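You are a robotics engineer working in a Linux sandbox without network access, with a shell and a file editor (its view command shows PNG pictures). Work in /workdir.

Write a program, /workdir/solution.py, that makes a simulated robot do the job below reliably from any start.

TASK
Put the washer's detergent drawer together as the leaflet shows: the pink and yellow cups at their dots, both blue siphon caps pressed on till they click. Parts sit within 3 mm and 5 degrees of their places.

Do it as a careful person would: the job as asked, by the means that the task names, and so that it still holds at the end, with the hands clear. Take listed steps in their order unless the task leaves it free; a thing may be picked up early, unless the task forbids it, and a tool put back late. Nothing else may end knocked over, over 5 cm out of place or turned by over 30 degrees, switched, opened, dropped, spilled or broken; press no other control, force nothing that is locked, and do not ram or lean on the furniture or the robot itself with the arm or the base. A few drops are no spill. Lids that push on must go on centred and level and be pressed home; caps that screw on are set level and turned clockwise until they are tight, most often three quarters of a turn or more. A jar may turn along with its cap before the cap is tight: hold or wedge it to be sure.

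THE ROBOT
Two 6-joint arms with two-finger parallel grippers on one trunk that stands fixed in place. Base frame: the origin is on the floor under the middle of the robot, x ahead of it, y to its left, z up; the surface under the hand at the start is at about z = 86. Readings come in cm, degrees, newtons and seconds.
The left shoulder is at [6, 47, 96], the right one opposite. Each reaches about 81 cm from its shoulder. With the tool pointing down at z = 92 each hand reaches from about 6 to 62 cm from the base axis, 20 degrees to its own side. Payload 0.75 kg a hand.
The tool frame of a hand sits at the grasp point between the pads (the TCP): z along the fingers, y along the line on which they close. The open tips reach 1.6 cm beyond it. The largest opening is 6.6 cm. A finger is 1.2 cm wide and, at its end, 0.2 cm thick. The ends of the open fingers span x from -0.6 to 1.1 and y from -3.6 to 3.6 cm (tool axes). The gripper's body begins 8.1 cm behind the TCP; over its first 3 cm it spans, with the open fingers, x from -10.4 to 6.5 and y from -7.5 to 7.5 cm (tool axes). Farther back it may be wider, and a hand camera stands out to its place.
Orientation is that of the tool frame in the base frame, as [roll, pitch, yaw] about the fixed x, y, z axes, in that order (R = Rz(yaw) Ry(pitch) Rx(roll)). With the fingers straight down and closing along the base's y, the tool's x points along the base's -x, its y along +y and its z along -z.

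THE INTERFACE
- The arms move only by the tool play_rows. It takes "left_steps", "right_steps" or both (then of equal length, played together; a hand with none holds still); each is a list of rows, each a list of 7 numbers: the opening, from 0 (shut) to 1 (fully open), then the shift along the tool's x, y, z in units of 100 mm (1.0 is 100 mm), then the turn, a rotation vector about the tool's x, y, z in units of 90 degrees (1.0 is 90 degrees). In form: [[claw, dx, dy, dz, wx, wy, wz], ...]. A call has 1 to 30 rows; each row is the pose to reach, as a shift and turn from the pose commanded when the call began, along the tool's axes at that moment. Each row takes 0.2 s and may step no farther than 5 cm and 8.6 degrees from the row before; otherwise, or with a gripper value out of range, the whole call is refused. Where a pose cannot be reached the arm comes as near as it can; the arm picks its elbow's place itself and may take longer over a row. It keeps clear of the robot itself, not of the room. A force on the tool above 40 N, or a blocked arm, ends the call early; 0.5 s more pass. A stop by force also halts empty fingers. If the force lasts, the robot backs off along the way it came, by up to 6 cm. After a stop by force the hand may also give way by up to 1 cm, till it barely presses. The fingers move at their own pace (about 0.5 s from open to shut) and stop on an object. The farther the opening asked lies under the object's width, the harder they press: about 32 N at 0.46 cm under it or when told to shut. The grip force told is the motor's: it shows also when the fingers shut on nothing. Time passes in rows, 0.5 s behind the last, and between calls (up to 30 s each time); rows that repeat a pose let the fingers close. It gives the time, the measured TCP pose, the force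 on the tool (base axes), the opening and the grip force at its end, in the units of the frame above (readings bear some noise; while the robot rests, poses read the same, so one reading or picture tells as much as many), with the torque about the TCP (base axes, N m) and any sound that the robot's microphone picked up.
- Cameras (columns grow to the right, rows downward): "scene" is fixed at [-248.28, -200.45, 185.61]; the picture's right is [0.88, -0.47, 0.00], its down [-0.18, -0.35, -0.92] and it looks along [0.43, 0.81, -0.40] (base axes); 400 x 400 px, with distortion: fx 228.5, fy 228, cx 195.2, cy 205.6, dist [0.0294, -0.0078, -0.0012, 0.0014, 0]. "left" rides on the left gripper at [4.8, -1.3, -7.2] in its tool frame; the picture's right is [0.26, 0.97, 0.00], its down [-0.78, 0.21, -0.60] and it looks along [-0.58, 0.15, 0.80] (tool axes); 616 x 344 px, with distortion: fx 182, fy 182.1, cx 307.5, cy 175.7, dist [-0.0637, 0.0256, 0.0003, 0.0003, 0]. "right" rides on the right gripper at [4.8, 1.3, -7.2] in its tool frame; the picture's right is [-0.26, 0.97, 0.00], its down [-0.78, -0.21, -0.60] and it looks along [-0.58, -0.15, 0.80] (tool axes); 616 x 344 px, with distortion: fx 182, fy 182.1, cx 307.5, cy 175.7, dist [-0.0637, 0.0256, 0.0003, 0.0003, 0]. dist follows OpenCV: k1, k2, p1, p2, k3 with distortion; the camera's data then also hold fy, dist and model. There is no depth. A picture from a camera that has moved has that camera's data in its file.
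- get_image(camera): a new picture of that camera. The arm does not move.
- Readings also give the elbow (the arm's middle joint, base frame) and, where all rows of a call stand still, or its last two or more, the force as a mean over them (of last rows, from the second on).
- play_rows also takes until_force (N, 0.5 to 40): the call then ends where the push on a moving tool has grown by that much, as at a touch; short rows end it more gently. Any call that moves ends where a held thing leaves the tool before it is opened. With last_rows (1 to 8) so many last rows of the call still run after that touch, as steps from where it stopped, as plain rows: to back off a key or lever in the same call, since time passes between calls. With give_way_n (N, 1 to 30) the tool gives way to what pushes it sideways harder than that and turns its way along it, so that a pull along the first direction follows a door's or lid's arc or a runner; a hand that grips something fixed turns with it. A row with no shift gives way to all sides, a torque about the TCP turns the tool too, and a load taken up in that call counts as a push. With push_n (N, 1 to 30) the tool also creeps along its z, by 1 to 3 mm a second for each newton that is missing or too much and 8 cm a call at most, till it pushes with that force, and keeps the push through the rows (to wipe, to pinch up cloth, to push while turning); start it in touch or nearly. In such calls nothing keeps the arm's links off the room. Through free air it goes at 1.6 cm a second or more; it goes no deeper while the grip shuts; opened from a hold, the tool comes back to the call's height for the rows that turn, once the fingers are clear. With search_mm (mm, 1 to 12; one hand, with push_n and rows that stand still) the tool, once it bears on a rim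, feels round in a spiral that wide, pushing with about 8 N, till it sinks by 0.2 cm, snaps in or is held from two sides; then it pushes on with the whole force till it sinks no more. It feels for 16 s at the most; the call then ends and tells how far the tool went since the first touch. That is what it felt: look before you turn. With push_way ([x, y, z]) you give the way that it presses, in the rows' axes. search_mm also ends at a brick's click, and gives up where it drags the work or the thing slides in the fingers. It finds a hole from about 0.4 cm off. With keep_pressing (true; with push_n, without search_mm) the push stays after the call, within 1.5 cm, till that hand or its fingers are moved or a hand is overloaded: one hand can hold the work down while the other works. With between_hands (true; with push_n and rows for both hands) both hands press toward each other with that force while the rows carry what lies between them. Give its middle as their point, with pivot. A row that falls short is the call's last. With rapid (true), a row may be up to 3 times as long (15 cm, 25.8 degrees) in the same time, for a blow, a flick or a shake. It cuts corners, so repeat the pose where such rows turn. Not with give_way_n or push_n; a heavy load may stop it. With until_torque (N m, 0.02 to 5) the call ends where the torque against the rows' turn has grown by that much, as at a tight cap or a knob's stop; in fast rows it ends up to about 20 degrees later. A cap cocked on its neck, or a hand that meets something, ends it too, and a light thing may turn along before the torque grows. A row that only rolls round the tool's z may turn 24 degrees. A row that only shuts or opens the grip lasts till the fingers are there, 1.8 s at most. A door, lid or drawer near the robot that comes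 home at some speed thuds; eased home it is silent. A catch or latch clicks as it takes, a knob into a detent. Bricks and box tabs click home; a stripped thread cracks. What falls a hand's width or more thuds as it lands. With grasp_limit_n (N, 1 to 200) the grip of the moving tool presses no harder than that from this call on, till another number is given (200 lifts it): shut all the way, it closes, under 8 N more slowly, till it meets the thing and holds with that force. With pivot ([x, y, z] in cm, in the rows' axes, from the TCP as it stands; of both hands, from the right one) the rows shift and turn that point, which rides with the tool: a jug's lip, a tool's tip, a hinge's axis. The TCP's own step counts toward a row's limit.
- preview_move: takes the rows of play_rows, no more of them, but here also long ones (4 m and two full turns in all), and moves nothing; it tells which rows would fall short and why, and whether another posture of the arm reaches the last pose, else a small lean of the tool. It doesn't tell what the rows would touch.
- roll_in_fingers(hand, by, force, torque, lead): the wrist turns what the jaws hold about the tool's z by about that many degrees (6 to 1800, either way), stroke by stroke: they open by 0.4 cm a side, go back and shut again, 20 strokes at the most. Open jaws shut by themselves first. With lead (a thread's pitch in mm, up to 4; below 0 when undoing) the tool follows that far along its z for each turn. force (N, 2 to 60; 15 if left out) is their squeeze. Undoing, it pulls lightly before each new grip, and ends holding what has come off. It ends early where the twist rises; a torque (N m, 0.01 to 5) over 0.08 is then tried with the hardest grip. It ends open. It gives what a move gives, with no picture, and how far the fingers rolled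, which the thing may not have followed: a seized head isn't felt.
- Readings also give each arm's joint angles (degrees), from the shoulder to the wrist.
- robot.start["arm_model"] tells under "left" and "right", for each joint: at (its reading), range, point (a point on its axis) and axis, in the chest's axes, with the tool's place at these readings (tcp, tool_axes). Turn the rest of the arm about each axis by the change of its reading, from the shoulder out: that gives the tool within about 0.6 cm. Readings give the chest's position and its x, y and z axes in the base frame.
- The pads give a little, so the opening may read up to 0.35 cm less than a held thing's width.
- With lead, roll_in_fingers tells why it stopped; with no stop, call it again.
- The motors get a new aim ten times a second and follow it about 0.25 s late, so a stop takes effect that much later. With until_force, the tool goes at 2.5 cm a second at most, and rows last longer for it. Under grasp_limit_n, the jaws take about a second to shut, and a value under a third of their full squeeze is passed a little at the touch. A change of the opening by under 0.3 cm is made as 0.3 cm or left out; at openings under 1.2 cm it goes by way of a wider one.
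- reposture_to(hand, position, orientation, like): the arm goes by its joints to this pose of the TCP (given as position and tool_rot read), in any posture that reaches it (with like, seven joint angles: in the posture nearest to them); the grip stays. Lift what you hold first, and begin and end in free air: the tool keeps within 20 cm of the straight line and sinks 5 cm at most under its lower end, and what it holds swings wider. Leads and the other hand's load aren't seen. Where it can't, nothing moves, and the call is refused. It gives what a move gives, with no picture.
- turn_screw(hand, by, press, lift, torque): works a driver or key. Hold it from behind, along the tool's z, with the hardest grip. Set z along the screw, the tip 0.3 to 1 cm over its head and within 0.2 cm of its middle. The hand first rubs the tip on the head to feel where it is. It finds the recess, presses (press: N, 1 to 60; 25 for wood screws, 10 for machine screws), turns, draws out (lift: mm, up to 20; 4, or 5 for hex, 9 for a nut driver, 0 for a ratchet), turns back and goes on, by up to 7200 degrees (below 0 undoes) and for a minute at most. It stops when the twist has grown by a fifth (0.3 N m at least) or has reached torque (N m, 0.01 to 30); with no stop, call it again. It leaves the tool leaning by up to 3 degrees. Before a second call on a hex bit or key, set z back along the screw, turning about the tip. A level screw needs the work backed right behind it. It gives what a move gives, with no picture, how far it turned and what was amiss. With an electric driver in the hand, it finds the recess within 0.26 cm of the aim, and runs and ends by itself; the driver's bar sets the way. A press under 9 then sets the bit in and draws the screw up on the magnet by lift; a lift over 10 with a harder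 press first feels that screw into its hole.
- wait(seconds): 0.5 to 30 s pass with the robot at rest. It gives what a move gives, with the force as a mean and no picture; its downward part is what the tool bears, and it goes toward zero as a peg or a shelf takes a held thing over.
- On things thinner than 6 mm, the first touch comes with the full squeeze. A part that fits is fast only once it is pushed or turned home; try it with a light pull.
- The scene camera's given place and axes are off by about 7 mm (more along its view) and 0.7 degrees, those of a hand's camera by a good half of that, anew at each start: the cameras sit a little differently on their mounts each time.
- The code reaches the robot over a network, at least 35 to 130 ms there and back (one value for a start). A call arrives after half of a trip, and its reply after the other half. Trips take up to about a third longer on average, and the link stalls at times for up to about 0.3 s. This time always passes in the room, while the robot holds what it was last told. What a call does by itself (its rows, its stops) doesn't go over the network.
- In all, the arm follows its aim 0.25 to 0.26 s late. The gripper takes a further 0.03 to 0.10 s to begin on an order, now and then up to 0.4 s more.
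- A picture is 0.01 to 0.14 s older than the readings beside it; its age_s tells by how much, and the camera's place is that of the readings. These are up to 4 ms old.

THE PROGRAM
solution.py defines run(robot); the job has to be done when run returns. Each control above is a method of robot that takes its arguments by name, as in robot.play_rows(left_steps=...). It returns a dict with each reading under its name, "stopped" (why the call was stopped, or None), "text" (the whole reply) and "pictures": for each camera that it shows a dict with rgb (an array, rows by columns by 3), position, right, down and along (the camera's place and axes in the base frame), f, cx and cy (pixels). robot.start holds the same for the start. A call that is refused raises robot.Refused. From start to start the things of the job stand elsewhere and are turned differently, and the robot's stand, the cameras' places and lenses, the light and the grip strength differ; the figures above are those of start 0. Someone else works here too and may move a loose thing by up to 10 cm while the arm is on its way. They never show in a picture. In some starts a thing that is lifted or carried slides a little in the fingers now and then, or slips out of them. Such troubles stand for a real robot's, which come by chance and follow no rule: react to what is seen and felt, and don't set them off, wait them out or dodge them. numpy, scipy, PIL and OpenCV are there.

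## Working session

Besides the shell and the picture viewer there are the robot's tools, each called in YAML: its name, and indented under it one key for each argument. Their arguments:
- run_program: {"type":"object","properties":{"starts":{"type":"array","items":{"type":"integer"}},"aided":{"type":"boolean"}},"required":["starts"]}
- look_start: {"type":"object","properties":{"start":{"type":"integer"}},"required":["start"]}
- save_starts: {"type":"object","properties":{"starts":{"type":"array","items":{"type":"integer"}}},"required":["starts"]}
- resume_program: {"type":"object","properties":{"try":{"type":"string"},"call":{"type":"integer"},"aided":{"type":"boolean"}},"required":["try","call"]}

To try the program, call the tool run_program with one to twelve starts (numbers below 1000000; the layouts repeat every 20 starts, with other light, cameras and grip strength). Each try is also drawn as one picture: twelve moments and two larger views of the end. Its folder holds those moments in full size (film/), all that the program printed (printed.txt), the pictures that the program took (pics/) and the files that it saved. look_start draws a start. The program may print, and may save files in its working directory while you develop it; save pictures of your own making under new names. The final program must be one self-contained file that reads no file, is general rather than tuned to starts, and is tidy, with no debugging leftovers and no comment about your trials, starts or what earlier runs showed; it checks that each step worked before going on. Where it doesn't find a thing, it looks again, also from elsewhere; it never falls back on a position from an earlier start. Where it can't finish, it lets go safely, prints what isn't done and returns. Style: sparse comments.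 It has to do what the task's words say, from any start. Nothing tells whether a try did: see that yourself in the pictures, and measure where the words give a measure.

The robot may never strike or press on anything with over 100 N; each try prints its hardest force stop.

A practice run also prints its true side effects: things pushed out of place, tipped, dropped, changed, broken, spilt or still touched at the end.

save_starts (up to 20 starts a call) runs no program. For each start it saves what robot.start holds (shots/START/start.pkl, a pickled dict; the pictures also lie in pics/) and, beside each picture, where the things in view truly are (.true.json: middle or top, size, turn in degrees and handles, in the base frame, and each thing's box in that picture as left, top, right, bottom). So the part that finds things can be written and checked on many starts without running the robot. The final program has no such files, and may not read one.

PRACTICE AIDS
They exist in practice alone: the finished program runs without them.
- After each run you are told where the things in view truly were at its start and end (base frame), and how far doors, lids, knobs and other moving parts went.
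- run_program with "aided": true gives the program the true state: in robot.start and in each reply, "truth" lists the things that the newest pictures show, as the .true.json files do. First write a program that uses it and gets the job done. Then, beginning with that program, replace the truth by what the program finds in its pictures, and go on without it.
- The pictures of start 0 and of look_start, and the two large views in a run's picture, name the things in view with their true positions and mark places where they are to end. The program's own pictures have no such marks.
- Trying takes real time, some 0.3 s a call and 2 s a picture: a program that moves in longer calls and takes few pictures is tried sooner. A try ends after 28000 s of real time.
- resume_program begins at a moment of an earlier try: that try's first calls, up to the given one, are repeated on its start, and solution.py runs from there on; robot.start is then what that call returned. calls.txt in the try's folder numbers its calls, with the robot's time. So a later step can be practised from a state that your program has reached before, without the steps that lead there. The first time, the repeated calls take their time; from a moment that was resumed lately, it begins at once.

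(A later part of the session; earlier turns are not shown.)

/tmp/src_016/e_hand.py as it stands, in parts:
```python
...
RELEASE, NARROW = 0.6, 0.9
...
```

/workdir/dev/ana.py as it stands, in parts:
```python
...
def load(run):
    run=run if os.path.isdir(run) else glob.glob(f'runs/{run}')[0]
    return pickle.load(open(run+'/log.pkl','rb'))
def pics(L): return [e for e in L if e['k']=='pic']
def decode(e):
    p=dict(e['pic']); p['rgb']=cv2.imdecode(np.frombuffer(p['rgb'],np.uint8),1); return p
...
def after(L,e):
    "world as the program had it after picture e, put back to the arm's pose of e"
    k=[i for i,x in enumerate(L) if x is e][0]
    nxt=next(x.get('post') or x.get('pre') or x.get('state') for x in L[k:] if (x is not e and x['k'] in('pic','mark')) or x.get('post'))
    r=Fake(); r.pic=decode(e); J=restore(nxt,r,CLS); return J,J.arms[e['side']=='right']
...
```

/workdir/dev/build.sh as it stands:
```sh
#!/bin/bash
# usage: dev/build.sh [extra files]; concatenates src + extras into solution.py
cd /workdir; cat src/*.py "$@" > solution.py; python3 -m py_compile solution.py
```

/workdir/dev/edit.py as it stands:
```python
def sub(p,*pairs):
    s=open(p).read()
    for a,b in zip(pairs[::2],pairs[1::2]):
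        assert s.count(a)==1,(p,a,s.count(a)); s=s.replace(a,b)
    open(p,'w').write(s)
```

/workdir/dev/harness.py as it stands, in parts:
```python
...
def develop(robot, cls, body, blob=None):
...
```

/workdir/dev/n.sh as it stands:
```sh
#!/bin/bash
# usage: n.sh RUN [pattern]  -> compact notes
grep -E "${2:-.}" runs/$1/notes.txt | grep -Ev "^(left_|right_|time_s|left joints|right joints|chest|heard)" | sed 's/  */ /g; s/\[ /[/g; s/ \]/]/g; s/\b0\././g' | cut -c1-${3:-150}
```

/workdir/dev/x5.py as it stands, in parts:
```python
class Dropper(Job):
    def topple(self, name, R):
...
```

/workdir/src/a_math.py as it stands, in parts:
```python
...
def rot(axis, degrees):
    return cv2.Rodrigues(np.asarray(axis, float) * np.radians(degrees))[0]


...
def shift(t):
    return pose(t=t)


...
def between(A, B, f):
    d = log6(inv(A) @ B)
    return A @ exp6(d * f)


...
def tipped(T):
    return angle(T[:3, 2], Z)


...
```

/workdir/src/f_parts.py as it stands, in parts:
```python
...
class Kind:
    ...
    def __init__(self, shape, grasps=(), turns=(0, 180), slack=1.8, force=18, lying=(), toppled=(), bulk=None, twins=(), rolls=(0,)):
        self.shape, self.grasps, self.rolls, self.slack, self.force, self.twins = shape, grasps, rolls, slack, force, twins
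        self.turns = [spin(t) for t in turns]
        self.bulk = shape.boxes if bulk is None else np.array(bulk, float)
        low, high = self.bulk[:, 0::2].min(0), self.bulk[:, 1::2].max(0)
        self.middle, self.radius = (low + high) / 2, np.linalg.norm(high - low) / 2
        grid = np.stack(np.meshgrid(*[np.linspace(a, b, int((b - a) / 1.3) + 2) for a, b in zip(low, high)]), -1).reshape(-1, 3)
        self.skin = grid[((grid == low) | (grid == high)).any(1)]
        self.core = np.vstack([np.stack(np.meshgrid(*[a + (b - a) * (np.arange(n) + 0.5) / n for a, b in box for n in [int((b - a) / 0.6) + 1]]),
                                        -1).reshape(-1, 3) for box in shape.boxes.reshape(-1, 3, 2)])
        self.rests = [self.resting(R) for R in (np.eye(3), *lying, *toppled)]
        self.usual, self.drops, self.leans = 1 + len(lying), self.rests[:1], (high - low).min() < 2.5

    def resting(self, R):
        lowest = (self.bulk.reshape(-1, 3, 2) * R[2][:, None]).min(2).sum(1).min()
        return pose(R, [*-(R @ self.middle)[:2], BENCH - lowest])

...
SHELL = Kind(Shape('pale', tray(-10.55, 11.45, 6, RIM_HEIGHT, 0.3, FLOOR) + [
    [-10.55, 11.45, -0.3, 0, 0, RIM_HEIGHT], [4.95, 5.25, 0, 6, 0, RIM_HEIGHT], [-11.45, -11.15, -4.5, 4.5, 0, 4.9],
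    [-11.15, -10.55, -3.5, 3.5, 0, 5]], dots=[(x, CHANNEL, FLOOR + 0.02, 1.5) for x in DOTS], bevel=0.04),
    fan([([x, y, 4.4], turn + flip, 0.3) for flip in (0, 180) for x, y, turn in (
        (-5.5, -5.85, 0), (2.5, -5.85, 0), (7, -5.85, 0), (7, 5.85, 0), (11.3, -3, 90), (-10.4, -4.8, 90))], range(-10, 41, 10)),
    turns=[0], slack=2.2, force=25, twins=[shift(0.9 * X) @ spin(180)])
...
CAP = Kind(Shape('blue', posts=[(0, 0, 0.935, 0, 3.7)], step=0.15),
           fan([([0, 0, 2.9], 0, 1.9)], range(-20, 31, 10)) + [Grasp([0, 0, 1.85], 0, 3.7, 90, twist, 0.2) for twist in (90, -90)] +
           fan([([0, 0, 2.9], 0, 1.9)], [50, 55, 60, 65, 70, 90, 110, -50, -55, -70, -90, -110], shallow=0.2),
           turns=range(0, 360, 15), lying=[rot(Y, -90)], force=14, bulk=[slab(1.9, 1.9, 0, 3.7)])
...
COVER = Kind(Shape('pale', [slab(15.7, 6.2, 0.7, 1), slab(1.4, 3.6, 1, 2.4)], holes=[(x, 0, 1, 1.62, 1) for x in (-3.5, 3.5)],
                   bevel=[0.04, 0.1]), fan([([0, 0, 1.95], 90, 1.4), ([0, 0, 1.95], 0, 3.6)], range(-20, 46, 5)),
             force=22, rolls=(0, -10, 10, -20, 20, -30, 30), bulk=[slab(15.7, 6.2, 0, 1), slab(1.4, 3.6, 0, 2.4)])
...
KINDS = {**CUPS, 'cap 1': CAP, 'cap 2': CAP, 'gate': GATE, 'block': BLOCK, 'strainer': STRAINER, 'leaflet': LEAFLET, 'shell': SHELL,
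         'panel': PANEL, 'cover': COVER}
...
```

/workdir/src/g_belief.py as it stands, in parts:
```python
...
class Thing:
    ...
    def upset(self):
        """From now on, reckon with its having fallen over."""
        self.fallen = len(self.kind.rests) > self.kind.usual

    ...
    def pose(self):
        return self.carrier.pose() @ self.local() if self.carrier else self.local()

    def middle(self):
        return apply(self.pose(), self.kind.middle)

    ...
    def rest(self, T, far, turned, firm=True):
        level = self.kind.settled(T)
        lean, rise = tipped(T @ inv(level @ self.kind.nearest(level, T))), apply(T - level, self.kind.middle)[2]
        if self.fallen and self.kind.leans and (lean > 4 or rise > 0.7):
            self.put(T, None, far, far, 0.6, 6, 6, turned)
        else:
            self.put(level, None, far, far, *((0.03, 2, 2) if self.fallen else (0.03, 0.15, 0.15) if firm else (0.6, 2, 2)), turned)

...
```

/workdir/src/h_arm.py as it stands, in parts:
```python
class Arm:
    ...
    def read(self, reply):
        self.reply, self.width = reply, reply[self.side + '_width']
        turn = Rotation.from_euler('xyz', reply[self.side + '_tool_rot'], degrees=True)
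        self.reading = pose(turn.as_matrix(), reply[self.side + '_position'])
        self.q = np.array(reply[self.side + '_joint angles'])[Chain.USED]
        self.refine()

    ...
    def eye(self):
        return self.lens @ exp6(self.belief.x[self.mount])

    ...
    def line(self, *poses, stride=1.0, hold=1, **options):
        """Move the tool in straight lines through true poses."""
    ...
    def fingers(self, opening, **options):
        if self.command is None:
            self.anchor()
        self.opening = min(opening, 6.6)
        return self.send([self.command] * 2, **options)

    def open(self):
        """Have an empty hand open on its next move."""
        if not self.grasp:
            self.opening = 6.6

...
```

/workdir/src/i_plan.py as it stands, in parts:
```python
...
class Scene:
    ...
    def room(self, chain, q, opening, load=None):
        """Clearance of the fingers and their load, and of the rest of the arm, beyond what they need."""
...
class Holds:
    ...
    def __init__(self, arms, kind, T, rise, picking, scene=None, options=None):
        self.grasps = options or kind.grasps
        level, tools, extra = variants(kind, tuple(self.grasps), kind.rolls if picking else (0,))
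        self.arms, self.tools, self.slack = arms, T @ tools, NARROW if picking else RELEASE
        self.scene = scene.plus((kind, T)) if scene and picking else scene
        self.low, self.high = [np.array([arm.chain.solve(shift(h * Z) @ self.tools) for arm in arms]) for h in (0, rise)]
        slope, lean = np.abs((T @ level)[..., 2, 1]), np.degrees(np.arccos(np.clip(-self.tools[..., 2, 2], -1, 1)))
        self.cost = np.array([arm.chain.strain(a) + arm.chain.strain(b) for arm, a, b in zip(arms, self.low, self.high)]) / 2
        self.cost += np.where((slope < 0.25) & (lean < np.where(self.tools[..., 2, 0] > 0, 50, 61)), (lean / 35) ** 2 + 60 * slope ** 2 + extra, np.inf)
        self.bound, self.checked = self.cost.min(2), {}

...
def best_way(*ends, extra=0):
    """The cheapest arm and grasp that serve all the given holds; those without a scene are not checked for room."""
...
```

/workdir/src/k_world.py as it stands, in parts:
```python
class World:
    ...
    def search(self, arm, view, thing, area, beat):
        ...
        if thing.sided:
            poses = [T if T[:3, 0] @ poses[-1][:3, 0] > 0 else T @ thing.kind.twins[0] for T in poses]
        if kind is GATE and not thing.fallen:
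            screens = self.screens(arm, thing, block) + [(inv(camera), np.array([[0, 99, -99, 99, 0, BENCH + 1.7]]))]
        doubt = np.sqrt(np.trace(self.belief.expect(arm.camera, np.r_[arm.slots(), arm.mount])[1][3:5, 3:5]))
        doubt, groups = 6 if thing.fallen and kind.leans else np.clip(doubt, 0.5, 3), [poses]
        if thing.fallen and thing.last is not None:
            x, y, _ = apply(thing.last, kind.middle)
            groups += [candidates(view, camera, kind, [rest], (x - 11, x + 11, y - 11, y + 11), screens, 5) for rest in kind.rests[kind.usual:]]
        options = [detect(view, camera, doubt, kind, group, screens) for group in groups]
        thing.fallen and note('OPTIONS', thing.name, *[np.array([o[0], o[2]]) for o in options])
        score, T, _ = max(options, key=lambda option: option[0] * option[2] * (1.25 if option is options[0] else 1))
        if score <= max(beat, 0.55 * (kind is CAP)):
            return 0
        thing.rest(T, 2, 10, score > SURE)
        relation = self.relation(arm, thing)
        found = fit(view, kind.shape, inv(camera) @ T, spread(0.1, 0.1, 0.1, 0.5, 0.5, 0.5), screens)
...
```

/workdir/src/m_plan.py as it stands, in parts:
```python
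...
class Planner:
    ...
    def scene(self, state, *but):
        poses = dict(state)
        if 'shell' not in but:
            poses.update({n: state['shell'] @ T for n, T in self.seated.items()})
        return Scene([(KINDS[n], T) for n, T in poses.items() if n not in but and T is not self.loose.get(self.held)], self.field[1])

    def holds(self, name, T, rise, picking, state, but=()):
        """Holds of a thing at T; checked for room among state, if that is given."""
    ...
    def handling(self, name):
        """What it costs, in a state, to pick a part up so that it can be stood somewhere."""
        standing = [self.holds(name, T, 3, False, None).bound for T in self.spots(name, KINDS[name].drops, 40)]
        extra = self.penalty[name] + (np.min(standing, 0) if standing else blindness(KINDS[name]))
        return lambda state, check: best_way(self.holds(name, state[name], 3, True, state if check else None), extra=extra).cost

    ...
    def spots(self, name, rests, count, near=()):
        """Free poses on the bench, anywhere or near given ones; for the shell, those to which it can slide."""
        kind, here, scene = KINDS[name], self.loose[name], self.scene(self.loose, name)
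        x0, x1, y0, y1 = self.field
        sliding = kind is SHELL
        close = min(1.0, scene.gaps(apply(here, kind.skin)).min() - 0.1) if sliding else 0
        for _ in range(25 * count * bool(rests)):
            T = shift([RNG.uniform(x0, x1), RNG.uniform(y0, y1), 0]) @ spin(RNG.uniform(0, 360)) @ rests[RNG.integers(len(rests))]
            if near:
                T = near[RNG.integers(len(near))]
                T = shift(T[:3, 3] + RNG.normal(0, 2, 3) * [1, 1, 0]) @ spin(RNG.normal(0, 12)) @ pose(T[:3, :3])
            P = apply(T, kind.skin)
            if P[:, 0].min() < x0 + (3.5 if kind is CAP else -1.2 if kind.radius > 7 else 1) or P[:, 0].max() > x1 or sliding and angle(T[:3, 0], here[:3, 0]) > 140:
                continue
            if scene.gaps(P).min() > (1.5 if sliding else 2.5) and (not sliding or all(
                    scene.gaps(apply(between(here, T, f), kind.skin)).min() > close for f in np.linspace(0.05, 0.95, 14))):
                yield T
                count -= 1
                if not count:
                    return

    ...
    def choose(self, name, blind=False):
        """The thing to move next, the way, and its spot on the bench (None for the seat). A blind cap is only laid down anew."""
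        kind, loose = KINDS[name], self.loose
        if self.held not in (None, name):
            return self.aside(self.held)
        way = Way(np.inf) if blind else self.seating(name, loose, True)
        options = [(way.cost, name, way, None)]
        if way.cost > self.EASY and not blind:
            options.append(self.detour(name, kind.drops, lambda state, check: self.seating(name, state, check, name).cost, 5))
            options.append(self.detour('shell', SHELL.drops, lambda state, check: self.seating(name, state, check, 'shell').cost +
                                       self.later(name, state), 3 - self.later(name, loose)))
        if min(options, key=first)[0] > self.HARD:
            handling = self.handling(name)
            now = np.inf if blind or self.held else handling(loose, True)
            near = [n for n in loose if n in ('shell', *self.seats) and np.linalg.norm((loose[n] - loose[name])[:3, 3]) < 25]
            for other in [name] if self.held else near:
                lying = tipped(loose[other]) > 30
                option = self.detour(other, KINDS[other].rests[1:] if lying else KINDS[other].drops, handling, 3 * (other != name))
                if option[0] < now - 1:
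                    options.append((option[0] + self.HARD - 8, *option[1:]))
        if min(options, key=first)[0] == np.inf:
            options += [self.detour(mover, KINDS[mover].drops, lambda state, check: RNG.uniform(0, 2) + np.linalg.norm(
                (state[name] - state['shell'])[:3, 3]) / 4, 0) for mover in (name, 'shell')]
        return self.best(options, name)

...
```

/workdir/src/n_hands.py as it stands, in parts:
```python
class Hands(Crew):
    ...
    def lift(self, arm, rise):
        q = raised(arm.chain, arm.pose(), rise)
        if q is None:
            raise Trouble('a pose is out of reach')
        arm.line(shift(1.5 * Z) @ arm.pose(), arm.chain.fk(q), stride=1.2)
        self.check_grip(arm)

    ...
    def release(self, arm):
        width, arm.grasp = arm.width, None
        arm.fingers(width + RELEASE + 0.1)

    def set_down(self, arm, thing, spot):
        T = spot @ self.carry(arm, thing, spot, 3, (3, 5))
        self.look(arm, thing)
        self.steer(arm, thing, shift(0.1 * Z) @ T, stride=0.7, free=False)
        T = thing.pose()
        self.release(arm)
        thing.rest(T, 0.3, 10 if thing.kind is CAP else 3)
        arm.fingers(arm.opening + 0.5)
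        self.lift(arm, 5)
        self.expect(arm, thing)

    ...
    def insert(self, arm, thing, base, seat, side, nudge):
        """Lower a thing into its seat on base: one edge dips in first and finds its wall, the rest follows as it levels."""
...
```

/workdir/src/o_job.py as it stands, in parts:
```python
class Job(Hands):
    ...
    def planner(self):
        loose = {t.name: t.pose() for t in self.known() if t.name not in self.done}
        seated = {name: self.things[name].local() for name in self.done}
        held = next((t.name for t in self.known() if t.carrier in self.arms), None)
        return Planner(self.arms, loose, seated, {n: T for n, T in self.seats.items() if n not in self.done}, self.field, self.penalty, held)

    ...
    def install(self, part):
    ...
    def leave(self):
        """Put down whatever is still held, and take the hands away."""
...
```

View /workdir/dev/v.png

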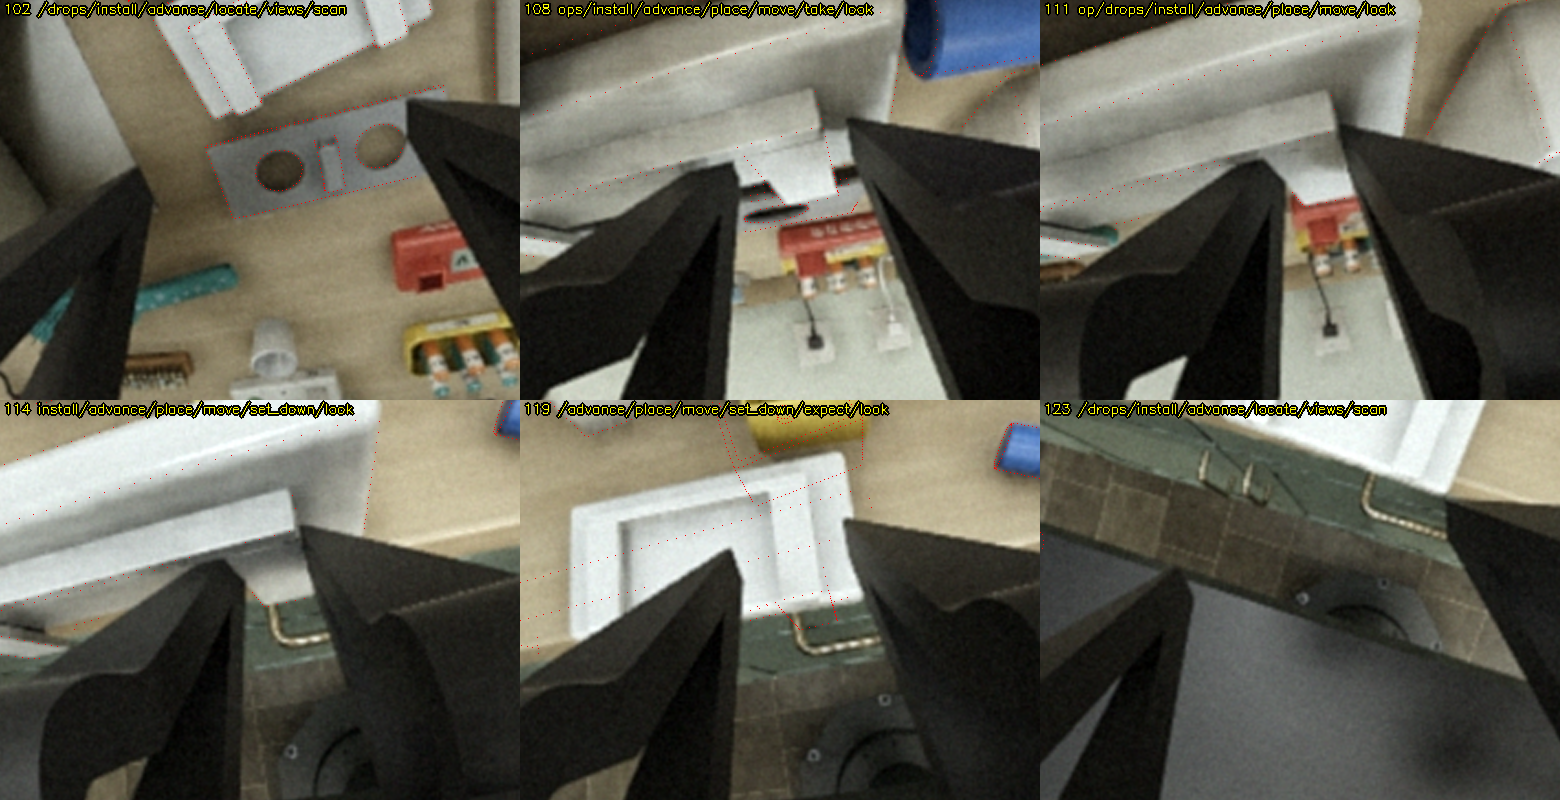

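```bash
cd /workdir; export OMP_NUM_THREADS=1; cat > /tmp/e6.py <<'E'
import sys; sys.path.insert(0,'dev')
from edit import sub
sub('src/f_parts.py','''        self.usual, self.drops, self.leans = 1 + len(lying), self.rests[:1], (high - low).min() < 2.5
''','''        self.usual, self.drops, self.leans = 1 + len(lying), self.rests[:1], bool(toppled) and (high - low).min() < 2.5
        self.falls = self.rests[self.usual:] + [self.resting(between(np.eye(4), pose(R), 0.5)[:3, :3]) for R in toppled if self.leans]
''')
sub('src/g_belief.py','len(self.kind.rests) > self.kind.usual','bool(self.kind.falls)')
sub('src/k_world.py','for rest in kind.rests[kind.usual:]]','for rest in kind.falls]')
sub('src/i_plan.py','''        self.cost += np.where((slope < 0.25) & (lean < np.where(self.tools[..., 2, 0] > 0, 50, 61)), (lean / 35) ** 2 + 60 * slope ** 2 + extra, np.inf)
''','''        fits = (slope < (0.8 if picking and kind.leans else 0.25)) & (lean < np.where(self.tools[..., 2, 0] > 0, 50, 61))
        self.cost += np.where(fits, (lean / 35) ** 2 + np.minimum(60 * slope ** 2, 6) + extra, np.inf)
''')
sub('src/m_plan.py','-1.2 if kind.radius > 7 else 1)','-1.2 if kind in (SHELL, COVER) else 1.5)','''        if min(options, key=first)[0] == np.inf:
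''','''        if min(options, key=first)[0] == np.inf and best_way(self.holds(name, loose[name], 3, True, loose)).cost < np.inf:
''')
sub('src/n_hands.py','''        T = thing.pose()
        self.release(arm)
        thing.rest(T, 0.3, 10 if thing.kind is CAP else 3)
        arm.fingers(arm.opening + 0.5)
        self.lift(arm, 5)
''','''        T, hooked = thing.pose(), arm.grasp.fee
        self.release(arm)
        thing.rest(T, 0.3, 10 if thing.kind is CAP else 3)
        thing.upset()
        arm.fingers(arm.opening + 0.5)
        if hooked:
            arm.line(arm.pose() @ shift(-2 * Z))
        self.lift(arm, 5)
''')
E
python /tmp/e6.py; cat > dev/r5.py <<'E'
exec(open('dev/ana.py').read())
L=load(sys.argv[1]); e=next(x for x in pics(L) if x['n']==int(sys.argv[2])); J,_=after(L,e); name=sys.argv[3]
P=J.planner(); t=J.things[name]; print(t.middle(),tipped(t.pose()),t.pose()[:3,2])
H=P.holds(name,t.pose(),3,True,P.loose)
for a in (0,1):
    for g,G in enumerate(H.grasps):
        if H.cost[a,g].min()<np.inf:
            v=H.cost[a,g].argmin(); print(a,G.point,G.tilt,H.cost[a,g,v].round(1),np.round(H.scene.room(J.arms[a].chain,H.low[a,g,v],G.width+NARROW),2),np.round(H.scene.room(J.arms[a].chain,H.high[a,g,v],G.width+NARROW),2))
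print(best_way(H).cost, P.handling(name)(P.loose,True))
E
python dev/r5.py 023_start41 107 panel
```

```text
[28.022 -9.508 87.172] 93.16728558481425 [ 0.284 -0.957 -0.055]
1 [ 1.05  -4.415  3.6  ] -48 5.4 [-2.46 -4.86] [-0.87 -2.45]
1 [ 1.05  -4.415  3.6  ] -48 5.4 [-2.63 -5.51] [-0.92 -3.66]
1 [ 1.05  -4.415  3.6  ] -70 3.6 [-0.81 -1.8 ] [-0.52 -1.19]
1 [ 1.05  -4.415  3.6  ] -70 3.6 [-0.95 -1.82] [-0.63 -1.18]
1 [ 1.05  -4.415  3.6  ] -90 3.0 [ 0.25 -1.12] [ 1.66 -0.88]
1 [ 1.05  -4.415  3.6  ] -90 3.2 [ 0.25 -1.14] [ 1.42 -1.15]
1 [1.05  4.415 3.6  ] -48 5.5 [ 0.05 -1.1 ] [2.18 0.01]
1 [1.05  4.415 3.6  ] -48 5.6 [ 0.1  -1.81] [ 2.23 -0.71]
1 [1.05  4.415 3.6  ] -70 3.6 [0.11 0.35] [2.24 1.85]
1 [1.05  4.415 3.6  ] -70 3.6 [ 0.14 -0.04] [2.27 1.46]
1 [1.05  4.415 3.6  ] -90 3.0 [0.25 2.19] [2.38 2.4 ]
1 [1.05  4.415 3.6  ] -90 3.4 [0.25 1.59] [2.38 2.4 ]
3.121526281997844 inf
```

```bash
cd /workdir; export OMP_NUM_THREADS=1; cat > dev/res2.py <<'E'
# usage: res2.py RUN part -> resume solution that topples the part first
import pickle,sys,base64,zlib,subprocess,numpy as np
exec(open('dev/ana.py').read())
L=load(sys.argv[1]); m=[e for e in L if e['k']=='mark' and e['name']=='next '+sys.argv[2]][0]
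blob=base64.b64encode(zlib.compress(m['state'])).decode()
open('dev/x4.py','w').write(open('dev/x5.py').read()+f'''
def body(J):
    J.penalty = {{name: np.zeros((2, len(kind.grasps))) for name, kind in KINDS.items()}}
    J.topple({sys.argv[2]!r}, rot(Y, {sys.argv[3]})); J.troubles = [''] * 15
    J.install(J.things[{sys.argv[2]!r}]); J.leave()
    print(J.done[-1:], J.troubles[15:], J.doubts)
def run(robot):
    develop(robot, Dropper, body, ({blob!r}, {m['n']}))
''')
subprocess.run(['dev/build.sh','dev/harness.py','dev/x4.py']); print('resume at',m['n'],m['name'])
E
python dev/res2.py 020_start41 panel -20
```

```text
resume at 317 next panel
```

resume_program:
  try: "020_start41"
  call: 317
  aided: true

```text
start 41: the program ran to its end; ended at 726 s after 111 calls; force stops 0; side effects: none; picture: runs/024_start41/film.png
truly, at the start (base frame, cm): detergent drawer shell middle [42.5, 22.5, 88.6], turned -95.0 degrees; softener cup middle [40.3, 40.2, 87.7], turned -72.0 degrees; bleach cup middle [28.8, 28.1, 87.7], turned -85.0 degrees; liquid gate middle [32.0, 2.3, 89.4], turned -91.0 degrees; strainer plate middle [31.9, -2.3, 89.4], turned -91.0 degrees; cup cover middle [45.2, 0.8, 87.2], turned -95.0 degrees; front panel middle [38.3, -3.4, 89.5], turned 0.0 degrees; siphon cap middle [26.4, 14.9, 86.9], turned -122.0 degrees; siphon cap middle [24.1, 7.1, 86.9], turned -16.0 degrees; drying block middle [32.0, 0.0, 86.8], turned -91.0 degrees; detergent drawer leaflet middle [39.1, -34.0, 99.3], turned -91.0 degrees; battery tester middle [57.0, 9.0, 87.9], turned -90.0 degrees; bath thermometer middle [55.0, 40.6, 86.8], turned -90.0 degrees; brush head middle [68.8, 30.0, 107.5], turned to -0.0 degrees (shut 0.0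, open 360.0); denture middle [58.8, 22.2, 86.7], turned -75.0 degrees; wet hairbrush middle [56.0, -20.1, 87.6], turned -84.0 degrees
truly, at the end (base frame, cm): detergent drawer shell middle [37.0, 20.6, 88.6], turned -52.0 degrees; softener cup middle [35.4, 27.2, 88.1], turned -53.0 degrees; liquid gate middle [33.6, 20.0, 89.4], turned -52.0 degrees; strainer plate middle [44.9, 15.0, 89.3], turned 128.0 degrees; cup cover middle [37.6, 24.4, 91.7], turned 128.0 degrees; front panel middle [29.8, 29.8, 89.5], turned -52.0 degrees; siphon cap middle [35.4, 27.2, 89.0], turned -80.0 degrees; detergent drawer leaflet middle [39.1, -34.0, 99.3], turned -91.0 degrees; thermometer button middle [55.0, 36.2, 87.9], slid to -0.0 (shut 0.0, open 0.4); bath thermometer middle [55.0, 40.6, 86.8], turned -90.0 degrees; water jug middle [58.6, 55.2, 94.0], turned -150.0 degrees
truly, parts that move: brush head turns from 0 (shut) to 360 (open) degrees: -0 at the start, -0 to -0 on the way, -0 at the end; top middle right bench drawer slides from 0 (shut) to 368 (open) mm: 0 at the start, 0 to 0 on the way, 0 at the end; top middle left bench drawer slides from 0 (shut) to 368 (open) mm: 0 at the start, 0 to 0 on the way, 0 at the end; thermometer button slides from 0 (shut) to 4 (open) mm: -0 at the start, -0 to -0 on the way, -0 at the end; toothbrush button slides from 0 (shut) to 4 (open) mm: -0 at the start, -0 to -0 on the way, -0 at the end
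['panel'] ['the panel is not where it was'] {}
```

```bash
cd /workdir; r=$(ls runs | tail -1); echo $r; dev/n.sh $r "DROPPED|PLAN|SITS|TROUBLE|LOCATE|OPTIONS|width|GO .*\[0 0 0|real" 95 | sed 's/\[[^]]*\] \[[^]]*\] F.*//' | tr '\n' ';' | cut -c1-1700
```

```text
024_start41
[327] width 1.37 1.40 21.80;[333] DROPPED panel;[336] OPTIONS panel [.41 50.63] [.52 77.87] [.48 44.22] [.39 45.46] [.49 65.39];[336] LOCATE panel 0 .52;[336] PLAN panel panel 7.81 left -90 1.73 [40.67 37.05];[345] width 1.54 1.73 22.00;[356] PLAN panel panel 10.30 left -48 1.73 [28. 41.94];[360] TROUBLE the panel is not where it was;[364] OPTIONS panel [.47 56.18] [.58 83.83] [.54 57.42] [.29 15.49] [.33 21.25];[364] LOCATE panel 0 .58;[364] PLAN panel shell .00 left 0 .30 [36.6 20.21];[371] width .26 .30 21.80;[375] PLAN panel panel 12.40 left -48 1.73 [34.76 43.76];[385] width 1.54 1.73 22.20;[396] PLAN panel panel .00 left 0 1.40 None;[403] width 1.37 1.40 21.80;[420] GO panel [0 0 0] miss ;[424] SITS panel .63 [.04 -.05 .03 -.37 -.8 .11] .62;[427] SITS panel .47 [-.14 .27 .14 3.89 -.92 .47] .49;[428] real 243.78 cpu 61.43 sim 725.80;
```

```bash
cd /workdir && cat dev/build.sh && cat dev/harness.py && cat dev/x3.py && wc -l src/*.py && dev/build.sh dev/harness.py dev/x3.py && python -c "import ast;ast.parse(open('solution.py').read())" && wc solution.py
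```

```text
#!/bin/bash
# usage: dev/build.sh [extra files]; concatenates src + extras into solution.py
cd /workdir; cat src/*.py "$@" > solution.py; python3 -m py_compile solution.py


# ---- development harness (not part of the final program) ----
import pickle, base64, zlib, traceback, time as _time
LOG = []
class Recorder:
    def __init__(self, robot):
        self._r, self.start, self.Refused, self.n, self.truth, self.pic, self.t = robot, robot.start, robot.Refused, 0, robot.start.get('truth'), None, 0
    def __getattr__(self, name):
        def call(**kw):
            r = getattr(self._r, name)(**kw)
            self.n += 1; self.t = r.get('time_s', self.t)
            if r.get('truth'): self.truth = r['truth']
            if name == 'get_image':
                p = dict(r['pictures'][kw['camera']]); p['rgb'] = cv2.imencode('.png', p['rgb'])[1].tobytes(); self.pic = p
                LOG.append(dict(k='pic', n=self.n, side=kw['camera'], pic=p, truth=r.get('truth'), pre=snap(), tag=caller()))
            else:
                LOG.append(dict(k='move', n=self.n, name=name, kw=kw, tag=caller(), reply={k: v for k, v in r.items() if k not in ('pictures',)}))
                odd = [l for l in r['text'].split('\n') if any(w in l.lower() for w in ('sound', 'heard', 'click', 'thud'))]
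                if r.get('stopped') or odd: note('REPLY', r.get('stopped'), odd)
            return r
        return call
def caller():
    return '/'.join(f.name for f in traceback.extract_stack() if f.filename.endswith('solution.py') and f.name not in ('call', 'caller', 'run', 'send', 'picture', 'wrapped', 'main'))
JOB = None
def snap():
    J = JOB
    if J is None or not hasattr(J, 'things'): return None
    ref = lambda c: None if c is None else ('arm', c.side) if isinstance(c, Arm) else ('thing', c.name)
    plain = lambda o, skip: {k: v for k, v in vars(o).items() if k not in skip}
    return pickle.dumps(dict(x=J.belief.x, P=J.belief.P,
        arms=[{**plain(a, ('robot', 'belief', 'chain', 'reply')), 'grasp': a.grasp and next((n, k.grasps.index(a.grasp)) for n, k in KINDS.items() if a.grasp in k.grasps), 'reply': {k: v for k, v in a.reply.items() if k not in ('pictures', 'truth', 'arm_model')}, 'chain': vars(a.chain)} for a in J.arms],
        things={n: {**plain(t, ('belief', 'kind', 'carrier')), 'carrier': ref(t.carrier)} for n, t in J.things.items()},
        job={**plain(J, ('belief', 'arms', 'things', 'shell', 'busy', 'robot', 'view')), 'busy': ref(J.busy)}))
def oldgrasp(d,n,k):
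    if 'penalty' in d['job'] or not n.startswith('cap') or k<6: return k
    return next(i for i,g in enumerate(CAP.grasps) if g.width<2 and g.tilt==[-55,-55,55,60,65,70,90,-90][k-6])
def restore(blob, robot, cls):
    d = pickle.loads(blob); J = cls.__new__(cls); J.belief = Belief(); J.belief.x, J.belief.P = d['x'].copy(), d['P'].copy(); J.arms = []; J.things = {}
    for v in d['arms']:
        a = Arm.__new__(Arm); a.wood = []; vars(a).update(v); a.chain = Chain.__new__(Chain); vars(a.chain).update(v['chain']); a.robot, a.belief = robot, J.belief; a.grasp = v.get('grasp') and KINDS[v['grasp'][0]].grasps[oldgrasp(d,*v['grasp'])]; J.arms.append(a)
    J.arms = tuple(J.arms)
    for n, v in d['things'].items():
        t = Thing.__new__(Thing); t.sided=t.fallen=False; t.lead=0; vars(t).update(v); t.kind, t.belief = KINDS[n], J.belief; J.things[n] = t
    deref = lambda c: None if c is None else J.arms[c[1] == 'right'] if c[0] == 'arm' else J.things[c[1]]
    for t in J.things.values(): t.carrier = deref(t.carrier)
    J.penalty = {name: np.zeros((2, len(kind.grasps))) for name, kind in KINDS.items()}; J.released, J.presses, J.troubles, J.doubts, J.dots = set(), [], [], {}, None; vars(J).update(d['job']); J.busy = deref(J.busy); J.shell = J.things['shell']; J.robot = robot
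    return J
NOTES = []
def note(*a):
    NOTES.append(f'[{REC.n}] ' + ' '.join(np.array2string(x, precision=2, suppress_small=True, max_line_width=200) if isinstance(x, np.ndarray) else f'{x:.2f}' if isinstance(x, float) else str(x) for x in a))
def mark(name): LOG.append(dict(k='mark', n=REC.n, name=name, state=snap())); note('MARK', name)
_look = Crew.look
def wrapped(self, arm, *things, **kw):
    before = [t.pose() for t in things]; a0 = arm.pose()
    r = _look(self, arm, *things, **kw); LOG[-1]['post'] = snap(); LOG[-1]['scores'] = dict(zip([t.name for t in things], r))
    note('look', LOG[-1]['tag'].split('/')[-3:-1], *[x for t, s, T in zip(things, r, before) for x in (t.name, s if s is None else float(s), log6(inv(inv(a0) @ T) @ inv(arm.pose()) @ t.pose()))])
    return r
Crew.look = wrapped
def develop(robot, cls, body, blob=None):
    global JOB, REC
    REC = Recorder(robot); t0 = _time.time()
    try:
        if blob: JOB = restore(zlib.decompress(base64.b64decode(blob[0])), REC, cls); REC.n = blob[1]
        else: JOB = cls(REC)
        body(JOB)
    except Exception:
        note(traceback.format_exc()); print(traceback.format_exc()[-150:])
    LOG.append(dict(k='mark', n=REC.n, name='end', state=snap()))
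    note('real', _time.time() - t0, 'cpu', _time.process_time(), 'sim', float(REC.t))
    pickle.dump(LOG, open('log.pkl', 'wb')); open('notes.txt', 'w').write('\n'.join(NOTES) + '\n')
def run(robot):
    develop(robot, Job, Job.work)
   82 src/a_math.py
   53 src/b_kin.py
   82 src/c_shape.py
  171 src/d_view.py
   28 src/e_hand.py
  115 src/f_parts.py
  101 src/g_belief.py
  198 src/h_arm.py
  171 src/i_plan.py
  108 src/j_find.py
  117 src/k_world.py
  122 src/l_crew.py
  149 src/m_plan.py
  187 src/n_hands.py
  197 src/o_job.py
 1881 total
  1954  12945 101578 solution.py
```

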